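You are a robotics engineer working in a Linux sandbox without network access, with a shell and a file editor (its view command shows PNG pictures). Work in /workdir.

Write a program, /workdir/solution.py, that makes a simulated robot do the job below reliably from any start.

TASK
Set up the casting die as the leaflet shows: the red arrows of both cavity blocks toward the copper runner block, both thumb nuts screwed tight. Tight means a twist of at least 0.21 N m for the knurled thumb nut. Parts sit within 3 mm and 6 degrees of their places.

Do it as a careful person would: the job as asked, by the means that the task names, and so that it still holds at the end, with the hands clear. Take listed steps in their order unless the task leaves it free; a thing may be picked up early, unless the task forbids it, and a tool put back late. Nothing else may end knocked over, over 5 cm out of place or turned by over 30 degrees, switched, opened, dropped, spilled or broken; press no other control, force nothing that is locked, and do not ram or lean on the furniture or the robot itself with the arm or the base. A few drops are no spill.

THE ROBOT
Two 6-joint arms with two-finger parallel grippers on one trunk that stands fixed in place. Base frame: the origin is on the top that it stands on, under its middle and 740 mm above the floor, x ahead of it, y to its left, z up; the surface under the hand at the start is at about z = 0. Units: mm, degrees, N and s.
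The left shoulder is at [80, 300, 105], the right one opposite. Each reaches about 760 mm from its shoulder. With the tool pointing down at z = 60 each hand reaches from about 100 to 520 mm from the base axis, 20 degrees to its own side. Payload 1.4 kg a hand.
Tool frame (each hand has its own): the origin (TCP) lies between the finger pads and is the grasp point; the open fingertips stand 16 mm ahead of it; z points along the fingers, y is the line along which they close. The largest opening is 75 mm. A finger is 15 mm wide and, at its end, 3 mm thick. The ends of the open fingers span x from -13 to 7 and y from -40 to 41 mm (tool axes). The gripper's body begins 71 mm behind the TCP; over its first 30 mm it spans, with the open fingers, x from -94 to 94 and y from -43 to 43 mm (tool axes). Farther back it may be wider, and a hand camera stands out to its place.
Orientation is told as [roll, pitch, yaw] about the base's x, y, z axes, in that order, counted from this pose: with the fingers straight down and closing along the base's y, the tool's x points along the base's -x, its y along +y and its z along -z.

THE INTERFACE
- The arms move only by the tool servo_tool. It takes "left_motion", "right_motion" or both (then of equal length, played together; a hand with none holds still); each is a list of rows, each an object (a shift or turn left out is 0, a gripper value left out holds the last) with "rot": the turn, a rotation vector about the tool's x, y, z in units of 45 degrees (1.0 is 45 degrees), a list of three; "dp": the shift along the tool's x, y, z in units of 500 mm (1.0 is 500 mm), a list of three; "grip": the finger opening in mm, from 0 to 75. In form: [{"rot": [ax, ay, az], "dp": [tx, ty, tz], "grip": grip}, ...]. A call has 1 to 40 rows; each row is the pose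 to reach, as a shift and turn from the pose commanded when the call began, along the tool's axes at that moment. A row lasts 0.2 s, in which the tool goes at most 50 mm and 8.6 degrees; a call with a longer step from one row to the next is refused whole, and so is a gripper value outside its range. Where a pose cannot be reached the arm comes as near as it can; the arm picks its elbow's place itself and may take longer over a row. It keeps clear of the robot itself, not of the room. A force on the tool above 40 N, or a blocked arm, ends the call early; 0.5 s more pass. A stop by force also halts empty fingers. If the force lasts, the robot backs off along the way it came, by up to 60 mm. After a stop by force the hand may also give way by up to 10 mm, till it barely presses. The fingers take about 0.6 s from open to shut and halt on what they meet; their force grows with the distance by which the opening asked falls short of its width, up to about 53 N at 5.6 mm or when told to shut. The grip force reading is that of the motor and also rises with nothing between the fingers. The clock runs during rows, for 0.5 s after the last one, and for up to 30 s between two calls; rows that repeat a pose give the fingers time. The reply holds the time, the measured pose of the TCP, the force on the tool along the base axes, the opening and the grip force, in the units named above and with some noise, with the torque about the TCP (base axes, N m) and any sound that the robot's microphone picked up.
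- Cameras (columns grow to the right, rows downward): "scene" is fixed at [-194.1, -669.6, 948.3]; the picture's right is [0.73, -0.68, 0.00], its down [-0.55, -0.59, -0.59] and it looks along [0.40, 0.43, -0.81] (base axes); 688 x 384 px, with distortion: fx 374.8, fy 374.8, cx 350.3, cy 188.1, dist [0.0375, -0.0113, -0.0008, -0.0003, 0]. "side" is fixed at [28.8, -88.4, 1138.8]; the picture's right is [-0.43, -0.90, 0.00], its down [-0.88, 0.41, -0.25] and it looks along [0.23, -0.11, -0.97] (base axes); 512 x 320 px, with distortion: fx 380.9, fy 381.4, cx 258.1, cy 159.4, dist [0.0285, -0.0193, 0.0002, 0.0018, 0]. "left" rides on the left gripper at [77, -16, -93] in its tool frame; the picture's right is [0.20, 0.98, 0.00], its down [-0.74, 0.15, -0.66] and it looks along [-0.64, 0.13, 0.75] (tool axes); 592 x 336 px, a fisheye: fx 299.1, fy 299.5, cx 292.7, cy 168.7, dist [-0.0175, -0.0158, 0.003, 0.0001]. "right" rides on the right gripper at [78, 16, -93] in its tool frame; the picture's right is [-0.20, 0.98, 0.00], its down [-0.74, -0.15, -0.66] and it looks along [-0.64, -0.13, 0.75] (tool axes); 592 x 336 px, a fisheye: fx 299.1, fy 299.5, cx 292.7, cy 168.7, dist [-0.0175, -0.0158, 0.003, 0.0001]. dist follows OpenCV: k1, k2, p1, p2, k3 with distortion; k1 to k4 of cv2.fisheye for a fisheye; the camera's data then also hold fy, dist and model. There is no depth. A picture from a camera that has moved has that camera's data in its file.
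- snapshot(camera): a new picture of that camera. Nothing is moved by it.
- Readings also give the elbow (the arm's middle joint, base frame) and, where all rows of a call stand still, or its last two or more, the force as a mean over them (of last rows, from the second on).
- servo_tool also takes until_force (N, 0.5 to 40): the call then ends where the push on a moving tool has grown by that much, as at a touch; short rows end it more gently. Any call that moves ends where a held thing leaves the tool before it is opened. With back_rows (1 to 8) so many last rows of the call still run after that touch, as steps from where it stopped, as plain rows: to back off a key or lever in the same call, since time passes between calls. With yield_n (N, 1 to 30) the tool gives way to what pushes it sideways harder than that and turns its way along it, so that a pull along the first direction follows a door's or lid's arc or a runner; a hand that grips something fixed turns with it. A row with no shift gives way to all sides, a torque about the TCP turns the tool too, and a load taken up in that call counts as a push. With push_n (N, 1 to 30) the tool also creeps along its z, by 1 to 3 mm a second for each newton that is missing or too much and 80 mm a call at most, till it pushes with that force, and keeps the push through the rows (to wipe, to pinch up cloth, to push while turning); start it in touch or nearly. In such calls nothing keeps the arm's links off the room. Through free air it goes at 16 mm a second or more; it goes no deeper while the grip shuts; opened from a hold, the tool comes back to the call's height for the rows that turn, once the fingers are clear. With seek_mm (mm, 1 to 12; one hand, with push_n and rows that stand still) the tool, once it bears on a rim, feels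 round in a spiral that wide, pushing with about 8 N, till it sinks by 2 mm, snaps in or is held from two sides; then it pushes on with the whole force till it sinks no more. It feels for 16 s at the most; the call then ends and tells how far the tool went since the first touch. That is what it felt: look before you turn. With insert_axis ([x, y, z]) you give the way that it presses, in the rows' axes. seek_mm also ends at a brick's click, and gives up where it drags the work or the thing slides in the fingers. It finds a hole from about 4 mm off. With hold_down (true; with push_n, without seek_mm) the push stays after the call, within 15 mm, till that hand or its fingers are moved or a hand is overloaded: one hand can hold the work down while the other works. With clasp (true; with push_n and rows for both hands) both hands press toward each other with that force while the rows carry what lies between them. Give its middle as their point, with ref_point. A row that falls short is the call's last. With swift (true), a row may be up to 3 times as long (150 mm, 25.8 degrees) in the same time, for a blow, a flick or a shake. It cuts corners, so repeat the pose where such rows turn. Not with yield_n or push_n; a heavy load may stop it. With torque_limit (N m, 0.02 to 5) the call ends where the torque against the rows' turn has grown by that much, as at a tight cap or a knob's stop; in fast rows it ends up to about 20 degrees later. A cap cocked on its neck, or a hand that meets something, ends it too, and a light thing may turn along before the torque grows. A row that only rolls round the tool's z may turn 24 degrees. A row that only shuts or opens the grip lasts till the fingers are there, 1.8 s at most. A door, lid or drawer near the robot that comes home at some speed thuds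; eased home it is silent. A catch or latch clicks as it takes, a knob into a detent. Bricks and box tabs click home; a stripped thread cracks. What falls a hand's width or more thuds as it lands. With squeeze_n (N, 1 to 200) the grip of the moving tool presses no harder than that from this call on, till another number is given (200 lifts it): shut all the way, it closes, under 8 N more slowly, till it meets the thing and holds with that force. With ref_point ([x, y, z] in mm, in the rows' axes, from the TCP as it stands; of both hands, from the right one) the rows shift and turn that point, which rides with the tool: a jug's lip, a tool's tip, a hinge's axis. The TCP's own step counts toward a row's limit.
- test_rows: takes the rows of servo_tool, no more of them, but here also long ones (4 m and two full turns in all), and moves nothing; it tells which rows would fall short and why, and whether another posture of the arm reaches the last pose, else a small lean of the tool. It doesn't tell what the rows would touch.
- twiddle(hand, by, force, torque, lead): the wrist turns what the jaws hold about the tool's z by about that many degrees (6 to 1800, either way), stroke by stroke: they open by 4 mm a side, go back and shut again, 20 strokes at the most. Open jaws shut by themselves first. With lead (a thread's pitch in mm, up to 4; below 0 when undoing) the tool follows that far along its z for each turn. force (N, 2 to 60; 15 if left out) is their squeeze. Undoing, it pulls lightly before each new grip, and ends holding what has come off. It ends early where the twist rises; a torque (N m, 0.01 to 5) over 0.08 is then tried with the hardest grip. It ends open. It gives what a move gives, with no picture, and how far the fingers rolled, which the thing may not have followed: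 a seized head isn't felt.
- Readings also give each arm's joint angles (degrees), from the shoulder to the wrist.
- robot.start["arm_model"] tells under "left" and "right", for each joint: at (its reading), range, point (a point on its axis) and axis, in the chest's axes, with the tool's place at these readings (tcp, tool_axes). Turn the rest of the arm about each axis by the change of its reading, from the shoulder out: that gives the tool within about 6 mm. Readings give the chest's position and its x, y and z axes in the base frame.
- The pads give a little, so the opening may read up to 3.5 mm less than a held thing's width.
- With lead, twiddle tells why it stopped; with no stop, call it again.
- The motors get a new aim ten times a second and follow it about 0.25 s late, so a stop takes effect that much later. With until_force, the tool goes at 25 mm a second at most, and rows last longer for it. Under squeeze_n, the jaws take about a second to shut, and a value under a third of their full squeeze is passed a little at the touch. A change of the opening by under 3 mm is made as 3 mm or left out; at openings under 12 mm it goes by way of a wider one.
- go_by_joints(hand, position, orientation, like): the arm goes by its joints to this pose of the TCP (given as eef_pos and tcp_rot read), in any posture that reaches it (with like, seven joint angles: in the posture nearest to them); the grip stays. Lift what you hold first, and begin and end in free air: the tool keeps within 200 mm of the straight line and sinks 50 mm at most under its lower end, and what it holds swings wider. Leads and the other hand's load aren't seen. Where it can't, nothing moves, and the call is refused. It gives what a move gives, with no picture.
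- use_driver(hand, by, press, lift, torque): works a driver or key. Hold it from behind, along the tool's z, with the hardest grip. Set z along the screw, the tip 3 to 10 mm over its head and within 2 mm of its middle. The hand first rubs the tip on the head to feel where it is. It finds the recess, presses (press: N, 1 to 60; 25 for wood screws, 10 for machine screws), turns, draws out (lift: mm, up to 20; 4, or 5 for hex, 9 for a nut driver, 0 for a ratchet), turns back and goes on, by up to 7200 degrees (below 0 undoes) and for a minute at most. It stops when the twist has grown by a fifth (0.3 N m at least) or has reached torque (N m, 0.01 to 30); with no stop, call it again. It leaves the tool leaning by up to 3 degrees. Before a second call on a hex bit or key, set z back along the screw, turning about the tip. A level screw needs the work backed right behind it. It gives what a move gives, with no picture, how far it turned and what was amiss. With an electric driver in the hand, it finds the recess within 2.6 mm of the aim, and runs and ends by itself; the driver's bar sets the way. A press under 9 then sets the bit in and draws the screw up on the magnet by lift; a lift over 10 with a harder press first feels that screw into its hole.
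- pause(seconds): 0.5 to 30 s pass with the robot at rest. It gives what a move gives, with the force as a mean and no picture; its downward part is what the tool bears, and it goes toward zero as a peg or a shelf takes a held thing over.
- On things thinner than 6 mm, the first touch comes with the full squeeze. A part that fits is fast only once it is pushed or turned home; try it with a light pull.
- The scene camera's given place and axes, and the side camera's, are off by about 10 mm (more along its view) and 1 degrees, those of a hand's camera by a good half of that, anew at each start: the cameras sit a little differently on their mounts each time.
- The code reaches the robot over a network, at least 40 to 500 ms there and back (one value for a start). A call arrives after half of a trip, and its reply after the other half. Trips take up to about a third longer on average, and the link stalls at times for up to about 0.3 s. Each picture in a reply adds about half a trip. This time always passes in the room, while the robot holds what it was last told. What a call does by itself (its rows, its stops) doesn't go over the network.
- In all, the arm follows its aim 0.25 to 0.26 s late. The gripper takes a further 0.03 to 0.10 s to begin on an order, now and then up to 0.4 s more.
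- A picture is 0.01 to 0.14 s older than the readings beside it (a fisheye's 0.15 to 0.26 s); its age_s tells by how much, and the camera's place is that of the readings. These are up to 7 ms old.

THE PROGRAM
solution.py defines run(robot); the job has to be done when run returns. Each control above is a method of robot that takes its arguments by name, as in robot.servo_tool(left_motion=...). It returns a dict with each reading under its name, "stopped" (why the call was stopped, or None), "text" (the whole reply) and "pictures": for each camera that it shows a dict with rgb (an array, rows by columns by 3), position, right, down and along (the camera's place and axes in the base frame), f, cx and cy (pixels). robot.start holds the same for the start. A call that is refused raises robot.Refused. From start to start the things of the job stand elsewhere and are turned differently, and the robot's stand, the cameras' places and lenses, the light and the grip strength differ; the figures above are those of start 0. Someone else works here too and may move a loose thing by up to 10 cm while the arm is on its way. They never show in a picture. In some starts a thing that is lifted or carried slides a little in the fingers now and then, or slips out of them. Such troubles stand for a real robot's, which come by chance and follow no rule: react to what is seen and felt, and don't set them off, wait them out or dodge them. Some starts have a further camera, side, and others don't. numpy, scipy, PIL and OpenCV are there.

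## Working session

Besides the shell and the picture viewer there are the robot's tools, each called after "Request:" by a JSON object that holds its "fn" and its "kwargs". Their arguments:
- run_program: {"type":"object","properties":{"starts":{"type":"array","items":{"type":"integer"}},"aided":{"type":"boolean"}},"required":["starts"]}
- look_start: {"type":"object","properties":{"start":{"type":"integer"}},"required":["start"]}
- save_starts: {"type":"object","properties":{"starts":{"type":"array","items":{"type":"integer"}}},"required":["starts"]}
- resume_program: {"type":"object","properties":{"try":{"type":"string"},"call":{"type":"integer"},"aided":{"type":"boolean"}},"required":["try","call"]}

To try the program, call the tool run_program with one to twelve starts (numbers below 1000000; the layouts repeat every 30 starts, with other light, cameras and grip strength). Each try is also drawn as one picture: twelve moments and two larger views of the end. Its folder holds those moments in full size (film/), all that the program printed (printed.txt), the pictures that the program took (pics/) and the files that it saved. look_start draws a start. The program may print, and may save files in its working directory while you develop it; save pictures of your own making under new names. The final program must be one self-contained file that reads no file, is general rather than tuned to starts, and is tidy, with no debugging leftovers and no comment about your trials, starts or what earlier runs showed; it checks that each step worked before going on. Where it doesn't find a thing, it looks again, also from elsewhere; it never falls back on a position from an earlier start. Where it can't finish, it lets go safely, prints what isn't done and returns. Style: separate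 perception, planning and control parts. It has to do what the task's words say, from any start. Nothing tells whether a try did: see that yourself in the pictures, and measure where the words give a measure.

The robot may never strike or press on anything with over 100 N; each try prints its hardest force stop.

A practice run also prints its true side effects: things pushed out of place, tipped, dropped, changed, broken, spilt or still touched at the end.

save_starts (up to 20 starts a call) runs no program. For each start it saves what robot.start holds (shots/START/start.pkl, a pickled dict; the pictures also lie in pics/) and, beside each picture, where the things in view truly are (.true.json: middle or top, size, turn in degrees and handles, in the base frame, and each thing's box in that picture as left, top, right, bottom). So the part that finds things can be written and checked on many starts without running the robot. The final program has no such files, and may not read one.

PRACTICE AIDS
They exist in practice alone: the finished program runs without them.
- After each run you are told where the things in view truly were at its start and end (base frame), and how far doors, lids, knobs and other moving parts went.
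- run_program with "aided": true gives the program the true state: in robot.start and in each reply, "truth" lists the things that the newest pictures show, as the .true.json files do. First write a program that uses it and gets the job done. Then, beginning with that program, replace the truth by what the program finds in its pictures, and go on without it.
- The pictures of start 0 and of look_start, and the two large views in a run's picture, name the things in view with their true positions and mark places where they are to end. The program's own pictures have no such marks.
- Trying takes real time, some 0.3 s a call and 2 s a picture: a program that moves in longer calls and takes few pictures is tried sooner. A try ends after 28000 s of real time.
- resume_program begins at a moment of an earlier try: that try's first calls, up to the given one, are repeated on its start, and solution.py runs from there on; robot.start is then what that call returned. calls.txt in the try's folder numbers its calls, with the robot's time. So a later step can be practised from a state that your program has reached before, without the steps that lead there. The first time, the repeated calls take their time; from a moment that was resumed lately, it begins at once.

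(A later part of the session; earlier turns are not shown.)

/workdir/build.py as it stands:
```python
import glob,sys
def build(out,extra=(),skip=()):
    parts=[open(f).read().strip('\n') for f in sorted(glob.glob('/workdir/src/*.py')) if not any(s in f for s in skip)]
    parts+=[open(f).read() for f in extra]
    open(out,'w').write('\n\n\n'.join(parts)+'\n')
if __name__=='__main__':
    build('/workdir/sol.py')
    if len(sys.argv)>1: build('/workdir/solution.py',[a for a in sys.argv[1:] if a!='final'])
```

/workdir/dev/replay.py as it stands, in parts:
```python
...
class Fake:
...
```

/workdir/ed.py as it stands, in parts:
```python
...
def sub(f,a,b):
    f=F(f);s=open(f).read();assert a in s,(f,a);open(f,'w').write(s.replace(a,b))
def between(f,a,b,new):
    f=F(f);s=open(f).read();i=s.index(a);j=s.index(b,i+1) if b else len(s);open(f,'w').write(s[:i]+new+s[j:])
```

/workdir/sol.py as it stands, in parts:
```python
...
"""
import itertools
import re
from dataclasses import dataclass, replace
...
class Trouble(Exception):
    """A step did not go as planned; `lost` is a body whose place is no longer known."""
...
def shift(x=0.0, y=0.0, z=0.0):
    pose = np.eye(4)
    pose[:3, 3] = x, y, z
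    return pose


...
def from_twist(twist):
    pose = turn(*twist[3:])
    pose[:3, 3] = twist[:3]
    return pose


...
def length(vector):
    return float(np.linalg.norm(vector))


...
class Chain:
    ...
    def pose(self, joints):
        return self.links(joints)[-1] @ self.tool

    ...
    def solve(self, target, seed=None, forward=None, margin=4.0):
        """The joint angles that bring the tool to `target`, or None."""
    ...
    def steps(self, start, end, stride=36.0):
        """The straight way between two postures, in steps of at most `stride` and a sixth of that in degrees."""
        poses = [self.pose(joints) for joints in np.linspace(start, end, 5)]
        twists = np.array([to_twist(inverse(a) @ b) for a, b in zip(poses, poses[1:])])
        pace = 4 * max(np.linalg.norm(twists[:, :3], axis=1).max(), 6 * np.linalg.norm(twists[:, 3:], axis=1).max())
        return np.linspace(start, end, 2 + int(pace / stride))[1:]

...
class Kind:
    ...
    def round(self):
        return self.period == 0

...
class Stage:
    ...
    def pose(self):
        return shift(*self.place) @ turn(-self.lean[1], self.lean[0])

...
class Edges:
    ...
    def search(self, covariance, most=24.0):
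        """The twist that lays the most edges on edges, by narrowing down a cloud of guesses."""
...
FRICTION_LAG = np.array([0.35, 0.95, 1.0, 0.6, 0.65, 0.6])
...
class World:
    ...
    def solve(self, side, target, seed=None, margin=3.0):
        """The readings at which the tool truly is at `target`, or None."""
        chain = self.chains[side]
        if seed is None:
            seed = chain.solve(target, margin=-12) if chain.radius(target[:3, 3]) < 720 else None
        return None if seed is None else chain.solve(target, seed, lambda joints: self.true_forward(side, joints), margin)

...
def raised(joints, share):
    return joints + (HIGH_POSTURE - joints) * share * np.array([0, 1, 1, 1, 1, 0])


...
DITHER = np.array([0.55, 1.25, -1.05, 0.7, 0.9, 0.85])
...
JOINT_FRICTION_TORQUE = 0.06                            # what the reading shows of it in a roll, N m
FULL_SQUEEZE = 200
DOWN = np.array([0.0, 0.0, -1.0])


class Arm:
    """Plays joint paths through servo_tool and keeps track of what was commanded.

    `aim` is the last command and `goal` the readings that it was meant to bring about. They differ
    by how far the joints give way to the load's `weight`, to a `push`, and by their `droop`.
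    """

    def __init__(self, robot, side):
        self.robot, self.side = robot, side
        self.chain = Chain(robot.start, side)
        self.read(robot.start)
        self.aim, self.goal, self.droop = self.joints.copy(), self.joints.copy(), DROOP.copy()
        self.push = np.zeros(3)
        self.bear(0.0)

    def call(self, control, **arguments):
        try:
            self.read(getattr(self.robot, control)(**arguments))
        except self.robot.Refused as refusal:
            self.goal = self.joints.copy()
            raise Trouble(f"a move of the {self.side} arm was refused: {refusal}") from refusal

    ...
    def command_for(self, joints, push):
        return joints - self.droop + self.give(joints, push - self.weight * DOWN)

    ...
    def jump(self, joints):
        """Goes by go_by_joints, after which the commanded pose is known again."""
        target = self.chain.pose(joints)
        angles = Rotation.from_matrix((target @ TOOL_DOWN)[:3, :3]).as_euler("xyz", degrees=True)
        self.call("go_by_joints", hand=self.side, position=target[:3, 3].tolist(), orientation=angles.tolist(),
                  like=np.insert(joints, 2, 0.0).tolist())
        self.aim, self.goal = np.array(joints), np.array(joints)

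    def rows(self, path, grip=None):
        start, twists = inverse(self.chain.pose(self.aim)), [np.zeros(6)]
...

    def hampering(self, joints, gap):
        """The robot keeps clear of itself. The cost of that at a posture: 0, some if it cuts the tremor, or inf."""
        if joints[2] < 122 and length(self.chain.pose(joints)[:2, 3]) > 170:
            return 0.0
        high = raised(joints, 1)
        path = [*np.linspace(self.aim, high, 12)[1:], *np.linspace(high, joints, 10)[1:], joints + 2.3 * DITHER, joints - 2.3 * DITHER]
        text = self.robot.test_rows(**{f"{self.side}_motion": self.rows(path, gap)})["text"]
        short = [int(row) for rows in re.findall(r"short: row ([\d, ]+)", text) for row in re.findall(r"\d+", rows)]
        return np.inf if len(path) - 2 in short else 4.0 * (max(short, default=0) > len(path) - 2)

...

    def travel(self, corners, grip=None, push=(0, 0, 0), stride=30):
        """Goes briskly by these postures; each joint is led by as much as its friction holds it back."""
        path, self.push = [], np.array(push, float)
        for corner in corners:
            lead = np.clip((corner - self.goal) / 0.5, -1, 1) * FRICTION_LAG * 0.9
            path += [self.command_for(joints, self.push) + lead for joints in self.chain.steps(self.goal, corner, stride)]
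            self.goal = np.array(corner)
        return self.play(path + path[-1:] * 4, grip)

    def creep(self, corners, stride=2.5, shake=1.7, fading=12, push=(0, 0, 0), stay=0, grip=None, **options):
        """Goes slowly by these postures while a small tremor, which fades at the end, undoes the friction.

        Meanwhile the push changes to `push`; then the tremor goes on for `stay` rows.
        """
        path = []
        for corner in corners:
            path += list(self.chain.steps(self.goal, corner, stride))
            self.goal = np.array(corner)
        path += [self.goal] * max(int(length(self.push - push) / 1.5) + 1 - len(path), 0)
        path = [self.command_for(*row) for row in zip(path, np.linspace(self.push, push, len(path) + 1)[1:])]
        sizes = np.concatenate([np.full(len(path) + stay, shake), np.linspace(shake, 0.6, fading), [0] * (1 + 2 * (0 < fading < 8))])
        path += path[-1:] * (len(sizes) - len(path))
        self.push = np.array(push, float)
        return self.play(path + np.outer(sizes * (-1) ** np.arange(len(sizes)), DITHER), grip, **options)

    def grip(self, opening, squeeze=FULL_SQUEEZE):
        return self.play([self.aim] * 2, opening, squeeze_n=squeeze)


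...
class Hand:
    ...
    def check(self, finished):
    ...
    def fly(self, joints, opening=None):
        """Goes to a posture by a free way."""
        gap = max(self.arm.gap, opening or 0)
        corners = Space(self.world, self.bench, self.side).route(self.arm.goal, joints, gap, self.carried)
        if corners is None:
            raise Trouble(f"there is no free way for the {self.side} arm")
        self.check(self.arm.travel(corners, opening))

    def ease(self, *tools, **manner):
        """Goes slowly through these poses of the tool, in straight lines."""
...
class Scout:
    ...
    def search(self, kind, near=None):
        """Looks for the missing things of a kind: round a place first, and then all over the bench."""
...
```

```bash
cd /workdir && cat src/30_picture.py src/32_match.py; cat t24.py t28.py tl.py t35.py res.sh; ls runs | tail -14
```

```text
# ======================================================================================
# Perception: pictures
# ======================================================================================


def camera_pose(data):
    return from_axes(data["position"], [data["right"], data["down"], data["along"]])


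class Picture:
    """A picture of a hand's fisheye camera, with the arm's posture when it was taken."""

    def __init__(self, data, side, posture, gap):
        self.side, self.posture, self.gap = side, posture, gap
        self.focal, self.centre = np.array([data["f"], data["fy"]]), np.array([data["cx"], data["cy"]])
        self.lens = data["dist"]
        self.rgb = data["rgb"].astype(np.float32)
        self.height, self.width = self.rgb.shape[:2]
        self.light = (self.rgb / 255) ** 2.2
        self.tone = cv2.GaussianBlur(np.sqrt(self.rgb + 10) * 20, (0, 0), 0.6)
        self.rim = np.ones((self.height, self.width), np.uint8)
        cv2.circle(self.rim, tuple(self.centre.astype(int).tolist()), 298, 0, -1)
        self.rim[:3] = self.rim[-3:] = self.rim[:, :3] = self.rim[:, -3:] = 1
        self.blind = self.rim > 0
        self.shown = {}

    def bend(self, angle):
        square = np.minimum(angle * angle, 2.2)
        return 1 + square * (self.lens[0] + square * (self.lens[1] + square * (self.lens[2] + square * self.lens[3])))

    def project(self, points):
        aside = np.hypot(points[..., 0], points[..., 1]) + 1e-9
        angle = np.arctan2(aside, points[..., 2])
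        return points[..., :2] * (angle * self.bend(angle) / aside)[..., None] * self.focal + self.centre

    def rays(self, pixels):
        offsets = (np.asarray(pixels, float) - self.centre) / self.focal
        angle = bent = np.linalg.norm(offsets, axis=-1) + 1e-9
        for _ in range(6):
            angle = bent / self.bend(angle)
        return np.concatenate([offsets * (np.sin(angle) / bent)[..., None], np.cos(angle)[..., None]], axis=-1)

    def sample(self, image, pixels, method=cv2.INTER_LINEAR):
        return cv2.remap(image, pixels.astype(np.float32), None, method, borderMode=cv2.BORDER_REPLICATE)

    def lookup(self, image, pixels):
        columns, rows = np.moveaxis(np.round(pixels).astype(int), -1, 0)
        return image[rows.clip(0, self.height - 1), columns.clip(0, self.width - 1)]

    def shows(self, pixels):
        return ~self.lookup(self.blind, pixels)

    def silhouette(self, shape, view):
        """The pixels that a shape covers."""
        mask = np.zeros_like(self.rim)
        for corners in shape.pieces:
            points = apply(view, corners)
            rays = points[:, :2] / np.maximum(points[:, 2:], 5)
            outline = points[ConvexHull(rays).vertices]
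            shares = np.linspace(0, 1, 8, endpoint=False)[None, :, None]
            outline = outline[:, None] * (1 - shares) + np.roll(outline, -1, axis=0)[:, None] * shares
            cv2.fillPoly(mask, [np.round(self.project(outline.reshape(-1, 3)) * 8).astype(np.int32)], 1, shift=3)
        return mask

    def colours(self, grey):
        """Masks of the colours, told against the bench's wood; `grey` marks pixels known to be grey."""
        red, green, blue = np.moveaxis(np.log(cv2.GaussianBlur(self.rgb, (0, 0), 0.8) + 6), -1, 0)
        warmth, tint = red - blue, green - (red + blue) / 2
        neutral = np.median(warmth[grey])
        wood = ~self.blind & (np.abs(warmth - neutral - 0.35) < 0.17) & (green > 4.3)
        if wood.sum() < 500:
            wood = ~self.blind
        warmth, tint, light = (channel - np.median(channel[wood]) for channel in (warmth, tint, green))
        cool, warm = warmth < -0.15, warmth > 0.22
        grey = cool & (warmth > -0.8)
        masks = {
            "wood": ~cool & ~warm & (np.abs(tint) < 0.04) & (light > -0.9) & (light < 0.45),
            "blue": warmth < -0.8,
            "grey": grey,
            "pale": grey & (light > -0.55),
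            "dark": (cool | (light < -1.0)) & ~warm & (light < -0.3) & (warmth > -0.95),
            "brown": ~cool & (tint < -0.04) & (light < -0.3) & (warmth < 0.45),
            "copper": warm & (tint < 0.1 * warmth),
            "brass": warm & (tint > 0.1 * warmth),
            "red": (tint < -0.12) & (warmth > 0),
        }
        glint = (self.rgb[..., 0] > 225) & (light > 0.3)
        for metal in ("brass", "copper"):
            masks[metal] = grown_into(masks[metal], glint | (~cool & (tint > 0.04) & (metal == "brass")))
        return {name: mask & ~self.blind for name, mask in masks.items()}


def grown_into(mask, more):
    """The mask with those patches of `more` that touch it."""
    _, labels = cv2.connectedComponents(cv2.dilate((mask | more).astype(np.uint8), np.ones((3, 3))))
    return np.isin(labels, np.unique(labels[mask])) & (cv2.morphologyEx(
        (mask | more).astype(np.uint8), cv2.MORPH_CLOSE, np.ones((3, 3))) > 0)
# ======================================================================================
# Perception: matching a shape to a picture's edges
# ======================================================================================


@dataclass
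class Match:
    """A shape's pose in the camera's frame, and how well the picture bears it out."""
    view: np.ndarray
    information: np.ndarray
    pull: np.ndarray
    support: float
    seen: float
    count: int


class Edges:
    """The edges of a shape that a picture shows, and how they move with the shape's pose."""

    def __init__(self, picture, shape, view, blockers):
        self.picture = picture
        points, tangents = shape.edges(inverse(view)[:3, 3])
        total = len(points)
        seen = picture.shows(picture.project(apply(view, points)))
        for other, other_view in blockers:
            if seen.any():
                relative = apply(inverse(other_view) @ view, points[seen])
                seen[seen] = ~other.hides(relative, inverse(other_view)[:3, 3], grown=-0.3)
        points, tangents = points[seen], tangents[seen]
        self.count, self.seen = len(points), len(points) / max(total, 1)
        self.pixels = picture.project(apply(view, points))
        slopes = np.stack([picture.project(apply(view, points + step)) - self.pixels for step in np.eye(3) * 0.1], 2) * 10
        along = np.einsum("nij,nj->ni", slopes, tangents)
        stretch = np.linalg.norm(along, axis=1) + 1e-9
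        self.along = along / stretch[:, None]
        self.across = self.along[:, ::-1] * (1, -1)
        gradient = np.einsum("ni,nij->nj", self.across, slopes)
        self.jacobian = np.hstack([gradient, np.cross(points, gradient) * RAD])
        self.tolerance = np.hypot(0.62, 0.22 * np.linalg.norm(gradient, axis=1))
        self.worth = np.clip(stretch * 2.5 / 4, 0, 1)

    def profiles(self, image, steps, offsets=0.0):
        across = (np.reshape(offsets, (-1, 1)) + steps)[..., None] * self.across[:, None]
        return sum(self.picture.sample(image, (self.pixels + k * self.along)[:, None] + across, cv2.INTER_CUBIC)
                   for k in (-1, 0, 1)) / 3

    def strengths(self, reach):
        """How much each place across each edge looks like an edge, in half pixels."""
        steps = np.arange(-np.ceil(reach) - 1, np.ceil(reach) + 1.25, 0.5)
        profile = self.profiles(self.picture.tone, steps)
        contrast = np.linalg.norm(profile[:, 2:] - profile[:, :-2], axis=2) / 3 ** 0.5
        peaks = (contrast[:, 1:-1] >= contrast[:, 2:]) & (contrast[:, 1:-1] > contrast[:, :-2])
        return steps[2:-2], np.where(peaks, contrast[:, 1:-1] ** 2 / (contrast[:, 1:-1] ** 2 + 6.0 ** 2), 0)

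    def nearest(self, reach):
        """The offset and the strength of the likeliest edge; it is centred in linear light."""
        steps, strengths = self.strengths(reach)
        best = (strengths * np.exp(-0.5 * (steps / (0.6 * reach)) ** 2)).argmax(axis=1)
        offsets, fine = steps[best], np.arange(-2.5, 2.75, 0.5)
        profile = self.profiles(self.picture.light, fine, offsets)
        rise = profile[:, 2:] - profile[:, :-2]
        rise = np.maximum((rise * rise[:, 4:5]).sum(axis=2), 0) ** 2
        centre = np.zeros(self.count)
        for _ in range(3):
            weights = rise * np.exp(-0.5 * ((fine[1:-1] - centre[:, None]) / 1.3) ** 2)
            centre = weights @ fine[1:-1] / (weights.sum(axis=1) + 1e-20)
        return offsets + centre, strengths[np.arange(self.count), best]

    def spread(self, covariance):
        """How many pixels the edges may be off."""
        return np.sqrt(np.percentile(np.einsum("ni,ij,nj->n", self.jacobian, covariance, self.jacobian), 90))

    def search(self, covariance, most=24.0):
        """The twist that lays the most edges on edges, by narrowing down a cloud of guesses."""
        random = np.random.default_rng(0)
        reach = min(most, 3 * self.spread(covariance) + 2)
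        steps, strengths = self.strengths(reach)
        root, stiffness = np.linalg.cholesky(covariance), np.linalg.inv(covariance)
        guesses = random.normal(size=(1200, 6)) @ root.T
        for tolerance in np.geomspace(max(reach / 5, 1.0), 0.7, 5):
            near = np.exp(-0.5 * ((steps[:, None] - steps) / tolerance) ** 2)
            scores = np.pad((strengths[:, :, None] * near.astype(np.float32)).max(axis=1), ((0, 0), (1, 1)))
            places = np.round((guesses @ self.jacobian.T - steps[0]) * 2 + 1).astype(int).clip(0, len(steps) + 1)
            merit = scores[np.arange(self.count), places] @ self.worth / self.worth.sum()
            merit -= 0.004 * np.einsum("ni,ij,nj->n", guesses, stiffness, guesses)
            best = guesses[np.argsort(-merit)[:50]]
            scatter = np.linalg.cholesky(0.5 * np.cov(best.T) + 1e-4 * covariance)
            guesses = np.vstack([best, np.repeat(best, 15, axis=0) + random.normal(size=(750, 6)) @ scatter.T])
        return best[0]


def match_shape(picture, shape, expected, covariance, blockers=(), start=None, within=None):
    """Fits a shape that is expected at a pose in the camera's frame; None if too little of it shows.

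    With `start` no search is needed; `within` says that the outline is right to so many pixels.
    """
    covariance = covariance + np.eye(6) * 1e-4
    view = expected if start is None else start
    edges = Edges(picture, shape, view, blockers)
    if edges.count < 12:
        return None
    stiffness = np.linalg.inv(covariance)
    doubt = covariance
    if within:
        doubt = np.linalg.inv(stiffness + edges.jacobian.T @ edges.jacobian / edges.count / within ** 2)
    if start is None and edges.spread(doubt) > 0.9:
        view = view @ from_twist(edges.search(doubt))
    for reach in (3.0, 2.0, 2.0):
        edges = Edges(picture, shape, view, blockers)
        if edges.count < 12:
            return None
        offsets, strengths = edges.nearest(reach)
        prior, step = to_twist(inverse(view) @ expected), np.zeros(6)
        for _ in range(4):
            misfit = offsets - edges.jacobian @ step
            weights = edges.worth * strengths / (1 + (misfit / (reach / 4)) ** 2) ** 2
            weights = weights / edges.tolerance ** 2 / (1 + weights.sum() / 150)
            information = edges.jacobian.T @ (edges.jacobian * weights[:, None])
            pull = edges.jacobian.T @ (weights * offsets)
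            step = np.linalg.solve(information + stiffness, pull + stiffness @ prior)
        view = view @ from_twist(step)
    support = (strengths * np.exp(-0.5 * (misfit / edges.tolerance) ** 2)) @ edges.worth / edges.worth.sum()
    return Match(view, information, pull - information @ step, support, edges.seen, edges.count)
from dev.replay import *
ims=[]
for arg in sys.argv[1:]:
    run,n=arg.split(':')[:2];W,E,p,bodies=shot(run,int(n));b=bodies[0];m=E.match(p,b);v,c=W.expect(p.side,b);bl=E.blockers(p,v,b.kind,b)
    print(arg,b.kind.name,m and (round(m.support,2),round(m.seen,2),m.count,to_twist(inverse(v)@m.view),W.make_room_for(p.side,b,m)),np.sqrt(np.diag(c)))
    im=show(p,[(b.kind.shape,v,(0,0,255),bl)]+([(b.kind.shape,m.view,(0,255,0),bl)] if m else []),scale=1 if ':f' in arg else 5,crop=':f' not in arg)
    if ':r' in arg: im=show(p,[(b.kind.shape,v,(0,0,255),bl)],scale=5) if 0 else im
    s=min(1,520/max(im.shape[:2]));ims.append(cv2.resize(im,None,fx=s,fy=s,interpolation=cv2.INTER_AREA))
H=max(len(x) for x in ims);ims=[np.pad(x,((0,H-len(x)),(0,520-x.shape[1]),(0,0))) for x in ims]
montage(ims,'v/f.png',min(3,len(ims)),1)
from dev.replay import *
import time
r,job=at(sys.argv[1],sys.argv[2]);W=job.world
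W.trunk=trunk_shape([c.foot for c in W.chains.values()])
for seats in job.steps:
    if any(not s.body for s in seats):
        t=time.time();m=job.planner.next_move([b for b in W.of_kind(seats[0].kind) if not b.fitted],[s for s in seats if not s.body])
        print(seats[0].kind.name,m and (m.side,round(180-tilt_of(m.grasp)),m.width,round(m.cost,1),bool(m.seat),m.goal[:3,3]),round(time.time()-t,1))
from dev.replay import *
r=Fake(sys.argv[1])
for n in range(int(sys.argv[2]),int(sys.argv[3])+1):
    name,kw,o=r.log[n-1-r.first]
    if name=='snapshot': continue
    if isinstance(o,str): print(n,name,o);continue
    side=kw.get('hand') or ('left' if 'left_motion' in kw else 'right')
    t=o['text'];extra=[l for l in t.split('\n') if not l.startswith(('left_','right_','time_s','chest'))]
    print(n,side[0],len(kw.get(side+'_motion',[])),o[side+'_eef_pos'],o[side+'_tcp_rot'],o[side+'_joint angles'],o[side+'_contact_force'],o[side+'_finger_gap'],o['stopped'] or '',' '.join(extra)[:int(sys.argv[4]) if len(sys.argv)>4 else 200])
from t20 import *
def top(W,B,name):
    im=np.full((700,1500,3),255,np.uint8);px=lambda p:(int(750-p[1]*.85),int(600-p[0]*.85))
    for c in B.cells[B.heights>0]: cv2.circle(im,px(c),2,(200,200,200),-1)
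    for p in W.trunk.pieces: cv2.polylines(im,[cv2.convexHull(np.array([px(q) for q in p]))],1,(0,0,0))
    for b in W.bodies:
        cv2.polylines(im,[cv2.convexHull(np.array([px(q) for q in apply(W.pose(b),b.kind.shape.corners)]))],1,(200,0,0));p=W.pose(b)
        cv2.putText(im,b.kind.name.replace(' block','').split()[-1][:4]+('' if tilt_of(p)<10 else '*'),px(p[:3,3]),0,.45,(0,0,200))
        if tilt_of(p)>10: cv2.line(im,px(p[:3,3]),px(apply(p,(0,0,50))),(0,150,0))
    cv2.putText(im,name,(10,30),0,1,(0,0,0));return im[100:]
if __name__=='__main__':
    ims=[]
    for s in map(int,sys.argv[1:]):
        arms,W,B,parked=fake(s);ims.append(top(W,B,str(s)))
    cv2.imwrite('v/f.png',cv2.resize(np.vstack(ims),None,fx=.8,fy=.8,interpolation=cv2.INTER_AREA))
#!/bin/bash
# res.sh run ck [devfile]
echo "CK='$(ls -d /workdir/runs/$1*)/ck_$2.pkl'" > /workdir/dev/ck.py
cd /workdir && python3 build.py dev/ck.py ${3:-dev/x4r.py} dev/rec.py dev/dbg.py
029_start1
029_start2
030_start30
030_start32
030_start33
030_start34
030_start38
030_start40
030_start44
030_start48
030_start52
030_start53
030_start56
030_start59
```

```bash
cd /workdir && grep -v "look\|stage\|attempt" runs/030_start32/trace.txt | head -90 | cut -c1-190; echo; grep -v "look\|stage\|attempt" runs/030_start48/trace.txt | cut -c1-190| head -60
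```

```text
50 TAKE copper runner block left pitch 10 cost 10.8 2.6 relay [499.5 247.1 -0.0]
66 TAKE copper runner block right pitch 0 cost 4.6 2.4 seat [169.1 2.2 -0.0]
93 TAKE cavity block right pitch 0 cost 7.3 5.0 seat [334.6 -381.7 -0.0]
  102 STOPPED stopped in row 6 (right hand): the held thing left the tool; the commanded pose is now the measured one
  102 SOUND heard: thud
102 TROUBLE the cavity block slipped out of the hand
109 TAKE cavity block right pitch 0 cost 7.8 5.0 seat [367.3 -401.8 -0.0]
111 TROUBLE the right arm can't reach a pose
111 TAKE cavity block right pitch 10 cost 8.5 5.5 seat [367.4 -402.8 -0.0]
  123 STOPPED stopped in row 10 (right hand): the held thing left the tool; the commanded pose is now the measured one
123 TROUBLE the cavity block slipped out of the hand
131 TAKE cavity block right pitch 0 cost 7.8 5.4 seat [382.3 -360.3 -0.0]
167 TAKE cavity block left pitch 0 cost 11.8 2.2 relay [276.4 316.5 -0.1]
187 TAKE cavity block right pitch 0 cost 7.8 5.2 seat [181.9 42.9 -0.0]
217 TAKE slot core right pitch 0 cost 10.7 7.6 seat [484.5 -332.4 0.2]
246 TAKE slot core right pitch 0 cost 10.7 7.9 seat [273.5 48.3 0.3]
277 TAKE cover block right pitch 0 cost 8.8 4.1 seat [100.2 -143.0 0.0]
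  283 SHORT row 2: the arm would meet the robot's body; short by 6.0 mm and 3.0 degrees
  285 SHORT row 2: the arm would meet the robot's body; short by 6.0 mm and 3.0 degrees
  287 SHORT row 2: the arm would meet the robot's body; short by 6.0 mm and 3.0 degrees
288 TROUBLE the right hand doesn't get to the cover block
289 TAKE cover block right pitch 10 cost 9.4 4.3 seat [450.0 -461.8 -0.0]
300 TROUBLE the right hand doesn't get to the cover block
302 TAKE cover block right pitch 0 cost 9.6 4.1 seat [100.9 -142.7 0.0]
  307 SHORT row 6: the arm would meet the robot's body; short by 3.0 mm and 2.0 degrees
  309 SHORT row 2: the arm would meet the robot's body; short by 5.0 mm and 3.0 degrees
  311 SHORT row 2: the arm would meet the robot's body; short by 5.0 mm and 3.0 degrees
332 TAKE cover block right pitch 20 cost 10.1 4.7 seat [449.9 -461.7 -0.0]
342 TROUBLE the right hand doesn't get to the cover block
344 TAKE cover block right pitch 30 cost 10.9 5.3 seat [449.8 -461.7 -0.0]
354 TROUBLE the right hand doesn't get to the cover block
355 TAKE cover block right pitch 0 cost 11.1 5.9 seat [450.2 -462.2 -0.0]
385 TAKE guide pillar right pitch 0 cost 5.0 2.5 seat [183.6 -592.0 3.9]
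395 TROUBLE the right hand doesn't get to the guide pillar
396 TAKE guide pillar right pitch 0 cost 5.0 2.6 seat [183.7 -591.6 3.9]
428 TAKE guide pillar right pitch 0 cost 5.7 3.4 seat [228.0 -568.5 3.7]
472 TAKE clamp plate right pitch 0 cost 8.6 3.7 seat [465.4 -113.5 -0.1]
483 TROUBLE the right hand doesn't get to the clamp plate
484 TAKE clamp plate right pitch 10 cost 9.3 4.1 seat [465.5 -113.3 -0.1]
523 TAKE sprue bush right pitch 10 cost 10.4 6.2 seat [508.5 -433.2 -0.0]
533 TROUBLE the right hand doesn't get to the sprue bush
534 TAKE sprue bush right pitch 20 cost 10.5 6.9 seat [509.2 -432.8 -0.0]
544 TROUBLE the right hand doesn't get to the sprue bush
545 TAKE sprue bush right pitch 20 cost 10.6 6.1 seat [508.8 -433.8 -0.1]
  557 STOPPED stopped in row 13 (right hand): the held thing left the tool; the commanded pose is now the measured one
557 TROUBLE the sprue bush slipped out of the hand
564 TAKE sprue bush right pitch 20 cost 10.5 6.1 seat [506.7 -434.3 -0.0]
566 TROUBLE the sprue bush isn't where it was
567 TROUBLE a move of the right arm was refused: row 1 steps farther than a row can; nothing moved
568 TROUBLE a move of the right arm was refused: row 1 steps farther than a row can; nothing moved

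48 TAKE copper runner block right pitch 10 cost 6.7 2.8 seat [295.9 83.6 -0.1]
73 TAKE cavity block right pitch 0 cost 7.4 5.0 seat [396.4 -469.6 -0.1]
100 TAKE cavity block right pitch 20 cost 9.7 5.5 seat [174.8 168.7 -0.0]
102 TROUBLE the cavity block isn't where it was
111 TAKE cavity block right pitch 10 cost 9.5 5.6 seat [226.0 139.1 -0.0]
143 TAKE slot core right pitch 0 cost 9.6 7.3 seat [53.2 -547.6 0.0]
173 TAKE slot core left pitch 0 cost 14.2 2.6 relay [372.7 175.0 0.2]
177 TROUBLE the slot core isn't where it was
183 TAKE slot core left pitch 0 cost 14.2 2.6 relay [373.0 175.6 0.0]
201 TAKE slot core right pitch 0 cost 9.4 7.4 seat [220.1 -59.6 0.0]
226 TAKE cover block right pitch 20 cost 11.8 4.7 seat [396.3 93.4 -0.1]
248 TAKE cover block right pitch 37 cost 24.9 7.6 relay [417.4 -751.4 0.0]
268 TAKE cover block right pitch 0 cost 7.3 3.8 seat [179.2 -450.8 -0.0]
289 TAKE guide pillar right pitch 0 cost 5.8 2.5 seat [224.9 -659.1 3.9]
315 TAKE guide pillar right pitch 10 cost 6.8 3.6 seat [274.9 -658.6 3.7]
342 TAKE sprue bush right pitch 0 cost 6.8 4.2 relay [424.1 -284.7 12.0]
359 TAKE clamp plate right pitch 0 cost 7.5 3.6 seat [403.1 -185.4 0.1]
384 TAKE sprue bush right pitch 0 cost 9.4 5.3 seat [182.2 -281.5 -0.0]
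408 TAKE pouring cone right pitch 10 cost 4.8 2.5 seat [282.5 -485.7 0.0]
435 TAKE thick washer right pitch 30 cost 9.7 5.6 seat [82.8 -179.3 0.0]
  436 SHORT row 17: the arm would meet the robot's body; short by 8.0 mm and 2.0 degrees
445 TROUBLE the right hand doesn't get to the thick washer
447 TAKE thick washer right pitch 20 cost 11.1 5.5 seat [83.4 -179.3 0.0]
  448 SHORT row 2: the arm would meet the robot's body; short by 5.0 mm and 5.0 degrees
  450 SHORT row 4: the arm would meet the robot's body; short by 4.0 mm and 2.0 degrees
  452 SHORT row 2: the arm would meet the robot's body; short by 6.0 mm and 3.0 degrees
457 TROUBLE the right hand doesn't get to the thick washer
  459 hamper right inf [85.6 -21.1 146.0 57.8 88.4 -34.4]
  460 hamper right 4.0 [80.9 4.2 132.2 66.4 91.0 -8.9]
  462 hamper right inf [90.6 -10.3 141.0 60.8 93.1 -29.1]
462 TAKE thick washer right pitch 20 cost 13.3 5.6 seat [83.3 -179.4 -0.0]
  463 SHORT row 1: the arm would meet the robot's body; short by 5.0 mm and 1.0 degrees
  465 SHORT row 2: the arm would meet the robot's body; short by 6.0 mm and 3.0 degrees
  467 SHORT row 2: the arm would meet the robot's body; short by 8.0 mm and 4.0 degrees
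  469 SHORT row 2: the arm would meet the robot's body; short by 8.0 mm and 5.0 degrees
  471 SHORT row 2: the arm would meet the robot's body; short by 8.0 mm and 5.0 degrees
472 TROUBLE the right hand doesn't get to the thick washer
  474 hamper right inf [66.8 14.7 126.7 71.8 84.4 5.2]
474 TAKE thick washer right pitch 37 cost 13.7 7.7 seat [497.8 -646.8 0.0]
477 TROUBLE the thick washer isn't where it was
478 TROUBLE a move of the right arm was refused: row 1 steps farther than a row can; nothing moved
478 TAKE thick washer right pitch 30 cost 13.9 7.7 seat [82.7 -180.0 -0.0]
479 TROUBLE a move of the right arm was refused: row 1 steps farther than a row can; nothing moved
480 TAKE thick washer right pitch 0 cost 15.0 4.9 seat [82.7 -180.0 -0.0]
```

```bash
cd /workdir && python3 tl.py 030_start32 276 302 420 | cut -c1-560
```

```text
Traceback (most recent call last):
  File "/workdir/tl.py", line 9, in <module>
    print(n,side[0],len(kw.get(side+'_motion',[])),o[side+'_eef_pos'],o[side+'_tcp_rot'],o[side+'_joint angles'],o[side+'_contact_force'],o[side+'_finger_gap'],o['stopped'] or '',' '.join(extra)[:int(sys.argv[4]) if len(sys.argv)>4 else 200])
                                                   ~^^^^^^^^^^^^^^^^^
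KeyError: 'right_eef_pos'
```

```bash
cd /workdir && sed -i "s/    if isinstance(o,str): print(n,name,o);continue/    if isinstance(o,str): print(n,name,o);continue\n    if name=='test_rows': print(n,name,o['text'][:300]);continue/" tl.py && python3 tl.py 030_start32 276 302 420 | cut -c1-600
```

```text
277 test_rows every row is in reach
278 r 40 [112.1, -156.7, 56.1] [2.2, 2.2, 145.1] [85.3, -18.3, 0.0, 136.1, 65.2, 90.8, -59.8] [-0.2, 2.6, 1.4] 69.7  right joints allow a turn about the tool's z of: [200.0, -50.0]
279 r 1 [112.1, -156.7, 56.0] [2.2, 2.2, 145.1] [85.3, -18.3, 0.0, 136.1, 65.2, 90.8, -59.8] [0.5, 3.9, 1.7] 69.7  right joints allow a turn about the tool's z of: [200.0, -50.0]
281 r 23 [109.9, -153.9, 40.9] [2.6, 1.9, 145.8] [85.9, -16.5, 0.0, 138.5, 61.2, 90.3, -59.9] [0.1, 1.5, 0.5] 69.7  right joints allow a turn about the tool's z of: [50.0, -10.0]
283 r 25 [109.4, -154.7, 36.7] [3.2, 2.4, 146.0] [86.1, -15.6, 0.0, 138.9, 60.5, 90.4, -59.8] [0.5, 3.7, 1.4] 69.7  right hand out of reach, approached as far as the arm can: row 2 (row 2: the arm would meet the robot's body; short by 6.0 mm and 3.0 degrees) right joints allow a turn about the tool's z of: [50.0, 0.0]
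285 r 20 [109.9, -152.5, 36.2] [2.6, 2.5, 146.1] [86.3, -15.5, 0.0, 139.0, 60.0, 90.8, -59.6] [0.3, 1.5, 0.7] 69.7  right hand out of reach, approached as far as the arm can: row 2 (row 2: the arm would meet the robot's body; short by 6.0 mm and 3.0 degrees) right joints allow a turn about the tool's z of: [50.0, 0.0]
287 r 20 [109.4, -153.1, 34.1] [2.9, 3.2, 146.0] [86.9, -14.6, 0.0, 139.1, 59.7, 91.3, -58.9] [0.9, 2.9, 0.8] 69.7  right hand out of reach, approached as far as the arm can: row 2 (row 2: the arm would meet the robot's body; short by 6.0 mm and 3.0 degrees) right joints allow a turn about the tool's z of: [50.0, 0.0]
289 r 13 [110.2, -148.8, 59.6] [2.8, 4.0, 145.7] [87.2, -15.1, 0.0, 133.5, 66.0, 91.9, -58.3] [-0.5, 0.5, -1.0] 69.7  right joints allow a turn about the tool's z of: [200.0, -50.0]
290 r 40 [421.6, -383.2, 105.2] [-2.2, -9.0, -42.4] [-13.4, 24.3, 0.0, 78.6, 70.3, 96.3, 28.8] [-5.1, 1.3, -2.1] 69.7  right joints allow a turn about the tool's z of: [90.0, -150.0]
291 r 9 [432.3, -460.7, 69.6] [-1.8, -9.1, -61.8] [-24.2, 32.6, 0.0, 74.1, 67.1, 97.0, 37.3] [-3.7, 0.8, -1.4] 69.7  right joints allow a turn about the tool's z of: [80.0, -160.0]
293 r 23 [432.3, -461.4, 56.1] [-1.8, -9.3, -62.4] [-24.3, 32.8, 0.0, 76.8, 64.1, 97.1, 37.9] [0.6, -0.4, 0.3] 69.7  right joints allow a turn about the tool's z of: [80.0, -160.0]
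295 r 25 [433.9, -462.4, 37.7] [-1.8, -9.3, -62.5] [-24.3, 33.9, 0.0, 79.5, 60.4, 97.1, 37.9] [-1.2, -0.5, -0.6] 69.7  right joints allow a turn about the tool's z of: [80.0, -160.0]
297 r 20 [434.1, -463.1, 33.3] [-2.0, -9.0, -62.5] [-24.4, 34.5, 0.0, 79.4, 60.2, 97.1, 37.9] [-0.7, 0.6, 0.5] 69.7  right joints allow a turn about the tool's z of: [80.0, -160.0]
299 r 20 [434.3, -463.0, 30.6] [-2.2, -8.7, -62.4] [-24.5, 35.0, 0.0, 79.3, 60.2, 97.0, 37.8] [-2.2, 0.6, -0.4] 69.7  right joints allow a turn about the tool's z of: [80.0, -160.0]
301 r 20 [434.5, -462.0, 58.9] [-2.3, -8.5, -62.4] [-24.3, 34.3, 0.0, 74.0, 66.5, 97.1, 38.0] [-1.2, 0.3, -1.7] 69.7  right joints allow a turn about the tool's z of: [80.0, -160.0]
302 test_rows every row is in reach
```

```bash
cd /workdir && cat > t37.py <<'E'
from dev.replay import *
for run,a,b in (('030_start32',277,312),('030_start48',434,472)):
    r=Fake(run);t=None
    for n in range(a,b):
        name,kw,o=r.log[n-1-r.first]
        if isinstance(o,str) or 'time_s' not in o: continue
        if name=='servo_tool':
            rows=kw.get('right_motion') or kw.get('left_motion')
            print(n,len(rows),t and round(o['time_s']-t,2),len(rows)*.2,np.array(rows[-1]['dp'])*500,[l for l in o['text'].split('\n') if 'reach' in l])
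        t=o['time_s']
E
python3 t37.py
```

```text
278 40 None 8.0 [176.67 -44.64  52.07] []
279 1 0.8 0.2 [0. 0. 0.] []
281 23 5.6 4.6000000000000005 [-2.13 -3.   12.55] []
283 25 1.2 5.0 [-0.3  -0.49 17.57] ["right hand out of reach, approached as far as the arm can: row 2 (row 2: the arm would meet the robot's body; short by 6.0 mm and 3.0 degrees)"]
285 20 1.3 4.0 [-0.03  0.41  2.68] ["right hand out of reach, approached as far as the arm can: row 2 (row 2: the arm would meet the robot's body; short by 6.0 mm and 3.0 degrees)"]
287 20 1.3 4.0 [-0.03  0.43  2.61] ["right hand out of reach, approached as far as the arm can: row 2 (row 2: the arm would meet the robot's body; short by 6.0 mm and 3.0 degrees)"]
289 13 3.5 2.6 [  0.04  -1.62 -28.67] []
290 40 10.1 8.0 [395.54  20.08 -12.59] []
291 9 2.5 1.8 [-58.25 -46.42  44.77] []
293 23 5.5 4.6000000000000005 [ 7.19 -2.08 11.21] []
295 25 5.9 5.0 [ 2.78  0.43 21.33] []
297 20 4.9 4.0 [0.14 0.19 4.07] []
299 20 4.9 4.0 [-0.14 -0.14  2.85] []
301 20 4.9 4.0 [ -4.23  -0.14 -39.45] []
303 26 7.2 5.2 [ 427.99 -155.64  -53.27] []
305 23 5.5 4.6000000000000005 [-2.03  5.66 12.81] []
307 25 2.1 5.0 [-0.23  0.08 17.89] ["right hand out of reach, approached as far as the arm can: row 6 (row 6: the arm would meet the robot's body; short by 3.0 mm and 2.0 degrees)"]
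309 20 1.3 4.0 [-0.24 -0.32  1.15] ["right hand out of reach, approached as far as the arm can: row 2 (row 2: the arm would meet the robot's body; short by 5.0 mm and 3.0 degrees)"]
311 20 1.3 4.0 [-0.19 -0.78  1.03] ["right hand out of reach, approached as far as the arm can: row 2 (row 2: the arm would meet the robot's body; short by 5.0 mm and 3.0 degrees)"]
436 21 None 4.2 [174.75 127.05  67.81] ["right hand out of reach, approached as far as the arm can: row 17 (row 17: the arm would meet the robot's body; short by 8.0 mm and 2.0 degrees)"]
438 23 6.2 4.6000000000000005 [-11.2   -1.67   6.87] []
440 25 6.6 5.0 [-8.63 -0.33 15.85] []
442 20 5.7 4.0 [ 0.75 -0.07  0.93] []
444 20 5.7 4.0 [0.7  0.03 0.81] []
446 17 5.0 3.4000000000000004 [ 13.5    0.49 -27.48] []
448 6 13.9 1.2000000000000002 [6.8  0.62 7.9 ] ["right hand out of reach, approached as far as the arm can: row 2 (row 2: the arm would meet the robot's body; short by 5.0 mm and 5.0 degrees)"]
450 23 2.3 4.6000000000000005 [-6.96 -0.81 11.14] ["right hand out of reach, approached as far as the arm can: row 4 (row 4: the arm would meet the robot's body; short by 4.0 mm and 2.0 degrees)"]
452 25 2.2 5.0 [-5.42 -0.22 17.36] ["right hand out of reach, approached as far as the arm can: row 2 (row 2: the arm would meet the robot's body; short by 6.0 mm and 3.0 degrees)"]
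454 20 5.7 4.0 [-0.61  0.19  3.4 ] []
456 20 5.6 4.0 [-0.23  0.01  2.29] []
458 20 5.7 4.0 [ 13.76   0.88 -44.15] []
463 5 57.3 1.0 [-2.22 -0.05 19.25] ["right hand out of reach, approached as far as the arm can: row 1 (row 1: the arm would meet the robot's body; short by 5.0 mm and 1.0 degrees)"]
465 23 2.1 4.6000000000000005 [-4.16 -0.27 11.52] ["right hand out of reach, approached as far as the arm can: row 2 (row 2: the arm would meet the robot's body; short by 6.0 mm and 3.0 degrees)"]
467 27 2.0 5.4 [-6.53 -0.67 20.22] ["right hand out of reach, approached as far as the arm can: row 2 (row 2: the arm would meet the robot's body; short by 8.0 mm and 4.0 degrees)"]
469 20 2.1 4.0 [-0.08 -0.26  6.79] ["right hand out of reach, approached as far as the arm can: row 2 (row 2: the arm would meet the robot's body; short by 8.0 mm and 5.0 degrees)"]
471 20 2.0 4.0 [0.34 0.36 5.95] ["right hand out of reach, approached as far as the arm can: row 2 (row 2: the arm would meet the robot's body; short by 8.0 mm and 5.0 degrees)"]
```

```bash
cd /workdir && cat > t38.py <<'E'
from dev.replay import *
def track(run,ck,a,b):
    r,job=at(run,ck);arm=job.hands['right'].arm;ch=arm.chain;P=ch.pose(arm.aim);q=arm.aim
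    for n in range(r.base+1,b):
        name,kw,o=r.log[n-1-r.first]
        rows=kw.get('right_motion')
        if not rows: continue
        Ps=[P@from_twist(np.r_[np.array(x['dp'])*500,np.array(x['rot'])*45]) for x in rows]
        qs=[];s=q
        for p in Ps:
            s=ch.solve(p,s,margin=-20);qs.append(s)
        if n>=a:
            m=re.search(r'row (\d+)',o['text']);k=int(m[1]) if m else len(rows)
            print(n,name,m and k)
            for j in range(max(0,k-4),k): print('    ',j+1,qs[j],Ps[j][:3,3])
            if m and name=='servo_tool': return
        if name=='servo_tool': P=Ps[-1];q=qs[-1]
import glob
for run,a in (('030_start32',277),('030_start48',434)):
    cks=sorted(int(f.split('_')[-1][:-4]) for f in glob.glob(f'runs/{run}/ck_[0-9]*.pkl'));ck=max(c for c in cks if c<a);print(run,ck)
    track(run,ck,a,a+12)
E
python3 t38.py
```

```text
030_start32 276
277 test_rows None
     19 [ 86.46 -14.2  135.74  59.3   90.39 -59.25] [ 109.34 -133.29   44.14]
     20 [ 86.46 -15.35 142.08  56.71  90.44 -59.25] [ 108.   -157.19   22.83]
     21 [ 87.72 -12.47 139.67  58.32  92.51 -57.29] [ 110.11 -154.03   27.24]
     22 [ 85.19 -18.22 144.5   55.1   88.37 -61.2 ] [ 105.72 -159.84   18.34]
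278 servo_tool None
     37 [ 86.31 -19.5  137.61  64.45  90.37 -59.82] [ 108.27 -159.37   52.44]
     38 [ 86.31 -19.5  137.61  64.45  90.37 -59.82] [ 108.27 -159.37   52.44]
     39 [ 86.31 -19.5  137.61  64.45  90.37 -59.82] [ 108.27 -159.37   52.44]
     40 [ 86.31 -19.5  137.61  64.45  90.37 -59.82] [ 108.27 -159.37   52.44]
279 servo_tool None
     1 [ 86.31 -19.5  137.61  64.45  90.37 -59.82] [ 108.27 -159.37   52.44]
281 servo_tool None
     20 [ 85.92 -18.42 140.11  60.51  89.6  -60.73] [ 107.49 -157.17   38.18]
     21 [ 86.71 -16.63 138.61  61.51  90.88 -59.51] [ 108.86 -155.39   41.13]
     22 [ 86.01 -18.23 139.95  60.62  89.73 -60.6 ] [ 107.64 -156.99   38.5 ]
     23 [ 86.34 -17.48 139.32  61.04  90.27 -60.09] [ 108.22 -156.26   39.74]
283 servo_tool 2
     1 [ 87.48 -14.93 137.94  61.61  92.01 -58.4 ] [ 109.75 -154.1    40.61]
     2 [ 85.39 -19.4  142.45  58.16  88.61 -61.6 ] [ 106.17 -158.82   29.93]
030_start48 408
435 test_rows None
     19 [ 74.35  12.97 121.21  73.03  88.25  -1.3 ] [  95.97 -156.62   41.15]
     20 [ 74.35  15.21 125.74  72.16  88.03  -1.3 ] [  88.44 -181.14   30.23]
     21 [ 75.61  18.09 123.32  73.77  90.1    0.65] [  91.45 -176.69   30.97]
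     22 [ 73.08  12.34 128.15  70.55  85.96  -3.25] [  85.29 -185.27   29.17]
436 servo_tool 17
     14 [ 69.86   8.85 117.54  79.86  87.69  -1.36] [ 105.57 -159.34   72.97]
     15 [ 74.45   9.87 118.89  80.09  87.63  -1.  ] [  91.53 -164.05   69.5 ]
     16 [ 74.14  10.83 121.13  79.5   87.84  -1.55] [  90.4  -174.51   63.28]
     17 [ 74.14  11.8  123.37  79.48  87.73  -1.55] [  86.66 -186.45   59.51]
```

```bash
cd /workdir && cat > e1.py <<'E'
from ed import *
between('60','    def hampering(self','    def travel(self','''    def falls_short(self, path, grip):
        """The rows of a path that the robot would not finish, since it keeps clear of itself."""
        if all(joints[2] < 112 and length(self.chain.pose(joints)[:2, 3]) > 190 for joints in path):
            return []
        picked = np.unique(np.linspace(0, len(path) - 1, MOST_ROWS).round().astype(int))
        text = self.robot.test_rows(**{f"{self.side}_motion": self.rows(np.array(path)[picked], grip)})["text"]
        return [picked[int(row) - 1] for rows in re.findall(r"short: row ([\\d, ]+)", text) for row in re.findall(r"\\d+", rows)]

    def hampering(self, joints, gap):
        """What that costs at and just over a posture: nothing, some if the tremor has to be cut there, or inf."""
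        column = [self.chain.solve(shift(z=height) @ self.chain.pose(joints), joints, margin=-20) for height in (36, 18)]
        column = [posture for posture in column if posture is not None] + [joints]
        high = raised(joints, 1)
        way = [*np.linspace(self.aim, high, 12)[1:], *np.linspace(high, column[0], 10)[1:-1]]
        slight, full = ([posture + sign * size * DITHER for posture in column for sign in (1, -1)] for size in (0.9, 2.5))
        first = min((row for row in self.falls_short(way + slight + full, gap) if row >= len(way)), default=None)
        return 0.0 if first is None else np.inf if first < len(way + slight) else 4.0

    def play(self, path, grip=None, **options):
        """Commands these postures, one a row; returns whether all of them were played."""
        path = [*self.chain.steps(self.aim, path[0], 48)[:-1], *path]
        for first in range(0, len(path), MOST_ROWS):
            piece = path[first:first + MOST_ROWS]
            self.call("servo_tool", **{f"{self.side}_motion": self.rows(piece, grip)}, **options)
            if self.reply["stopped"]:
                self.aim, self.goal = self.joints.copy(), self.joints.copy()
                return False
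            if "out of reach" in self.reply["text"]:
                self.aim, self.goal, self.adrift = self.command_for(self.joints, self.push), self.joints.copy(), True
                raise Trouble(f"the {self.side} arm fell short of a pose")
            self.aim = np.array(piece[-1])
        return True

    def play_any(self, paths, goal, push, grip, **options):
        """Plays the first of these paths to a goal that the robot would finish."""
        path = next((path for path in paths if not self.falls_short(path, grip)), None)
        if path is None:
            raise Trouble(f"the {self.side} arm would meet the robot itself")
        self.goal, self.push = np.array(goal), np.array(push, float)
        return self.play(path, grip, **options)

''')
between('60','    def travel(self','    def grip(self','''    def travel(self, corners, grip=None, push=(0, 0, 0), stride=30):
        """Goes briskly by these postures; each joint is led by as much as its friction holds it back."""
        path = []
        for start, end in zip([self.goal, *corners], corners):
            lead = np.clip((end - start) / 0.5, -1, 1) * FRICTION_LAG * 0.9
            path += [self.command_for(joints, np.array(push)) + lead for joints in self.chain.steps(start, end, stride)]
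        return self.play_any([path + path[-1:] * 4], corners[-1], push, grip)

    def creep(self, corners, stride=2.5, shake=1.7, fading=12, push=(0, 0, 0), stay=0, grip=None, **options):
        """Goes slowly by these postures while a small tremor, which fades at the end, undoes the friction.

        Meanwhile the push changes to `push`; then the tremor goes on for `stay` rows.
        """
        path, goal = [], [self.goal, *corners][-1]
        for start, end in zip([self.goal, *corners], corners):
            path += list(self.chain.steps(start, end, stride))
        path += [goal] * max(int(length(self.push - push) / 1.5) + 1 - len(path), 0)
        path = [self.command_for(*row) for row in zip(path, np.linspace(self.push, push, len(path) + 1)[1:])]
        sizes = np.concatenate([np.full(len(path) + stay, shake), np.linspace(shake, 0.6, fading), [0] * (1 + 2 * (0 < fading < 8))])
        path += path[-1:] * (len(sizes) - len(path))
        tremors = (np.outer(np.minimum(sizes, most) * (-1) ** np.arange(len(sizes)), DITHER) for most in (shake, 1.3, 0.8, 0))
        return self.play_any((path + tremor for tremor in tremors), goal, push, grip, **options)

''')
sub('60','FULL_SQUEEZE = 200\n','FULL_SQUEEZE = 200\nMOST_ROWS = 40\n')
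sub('60','''    by how far the joints give way to the load's `weight`, to a `push`, and by their `droop`.
''','''    by how far the joints give way to the load's `weight`, to a `push`, and by their `droop`.
    After a move that fell short the arm is `adrift`: its last command is known only roughly.
''')
sub('60','''        self.push = np.zeros(3)
''','''        self.push, self.adrift = np.zeros(3), False
''')
sub('60','''        self.aim, self.goal = np.array(joints), np.array(joints)

''','''        self.aim, self.goal, self.adrift = np.array(joints), np.array(joints), False

    def realign(self):
        """To be called in free air."""
        if self.adrift:
            with contextlib.suppress(Trouble):
                self.jump(self.goal)

''')
sub('00','import itertools\n','import contextlib\nimport itertools\n')
sub('62','''        gap = max(self.arm.gap, opening or 0)
''','''        self.arm.realign()
        gap = max(self.arm.gap, opening or 0)
''')
sub('62','''        self.check(self.arm.travel(corners, opening))
''','''        self.check(self.arm.travel(corners, opening))
        self.arm.realign()
''')
E
python3 e1.py && python3 build.py && grep -n "TAKE slot" -A14 runs/030_start33/trace.txt | cut -c1-150 | sed -n '16,70p'; cat ed.py
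```

```text
--
72:182 TAKE slot core left pitch 0 cost 13.0 9.7 seat [462.9 188.1 -0.0]
73-  184 look 0 / 2 0.02/1.00 MISS  gap 57.0 w 0.0
74-184 TROUBLE the slot core isn't where it was
75-  186 look 0 / 0    gap 74.9 w 0.0
76-  188 look 0 / 0    gap 74.9 w 0.0
77-  190 look 0 / 0    gap 74.9 w 0.0
78:190 TAKE slot core left pitch 0 cost 16.4 2.4 relay [518.3 216.5 0.0]
79-  193 look 0 / 1 0.10/1.00 MISS  gap 35.0 w 0.0
80-193 TROUBLE the slot core isn't where it was
81-  195 look 0 / 0    gap 74.9 w 0.0
82-  197 look 0 / 0    gap 74.9 w 0.0
83-  199 look 0 / 0    gap 74.9 w 0.0
84:199 TAKE slot core left pitch 0 cost 16.4 2.4 relay [523.1 216.7 0.0]
85-  201 look 0 / 1 0.10/1.00 MISS  gap 35.0 w 0.0
86-201 TROUBLE the slot core isn't where it was
87-  203 look 0 / 0    gap 74.9 w 0.0
88-  205 look 0 / 0    gap 74.9 w 0.0
89-  207 look 0 / 0    gap 74.9 w 0.0
90:207 TAKE slot core left pitch 0 cost 16.4 2.4 relay [523.6 216.9 0.0]
91-  209 look 0 / 1 0.10/1.00 MISS  gap 35.0 w 0.0
92-209 TROUBLE the slot core isn't where it was
93-  211 look 0 / 0    gap 74.9 w 0.0
94-  213 look 0 / 0    gap 74.9 w 0.0
95-  215 look 0 / 0    gap 74.9 w 0.0
96:215 TAKE slot core left pitch 0 cost 16.4 2.4 relay [523.6 216.6 0.0]
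97-  217 look 0 / 1 0.09/1.00 MISS  gap 35.0 w 0.0
98-217 TROUBLE the slot core isn't where it was
99-  219 look 0 / 0    gap 74.9 w 0.0
100-  221 look 0 / 0    gap 74.9 w 0.0
101-  223 look 0 / 0    gap 74.9 w 0.0
102:223 TAKE slot core left pitch 0 cost 16.3 2.4 relay [523.4 216.5 0.0]
103-  225 look 0 / 1 0.10/1.00 MISS  gap 35.0 w 0.0
104-225 TROUBLE the slot core isn't where it was
105-  227 look 0 / 0    gap 74.9 w 0.0
106-  229 look 0 / 0    gap 74.9 w 0.0
107-  231 look 0 / 0    gap 74.9 w 0.0
108:231 TAKE slot core left pitch 0 cost 16.3 2.4 relay [523.1 217.2 0.0]
109-  233 look 0 / 1 0.10/1.00 MISS  gap 35.0 w 0.0
import os;os.chdir('/workdir')
import glob
def F(k): return glob.glob(f'src/{k}*')[0] if not os.path.exists(k) else k
def sub(f,a,b):
    f=F(f);s=open(f).read();assert a in s,(f,a);open(f,'w').write(s.replace(a,b))
def between(f,a,b,new):
    f=F(f);s=open(f).read();i=s.index(a);j=s.index(b,i+1) if b else len(s);open(f,'w').write(s[:i]+new+s[j:])
```

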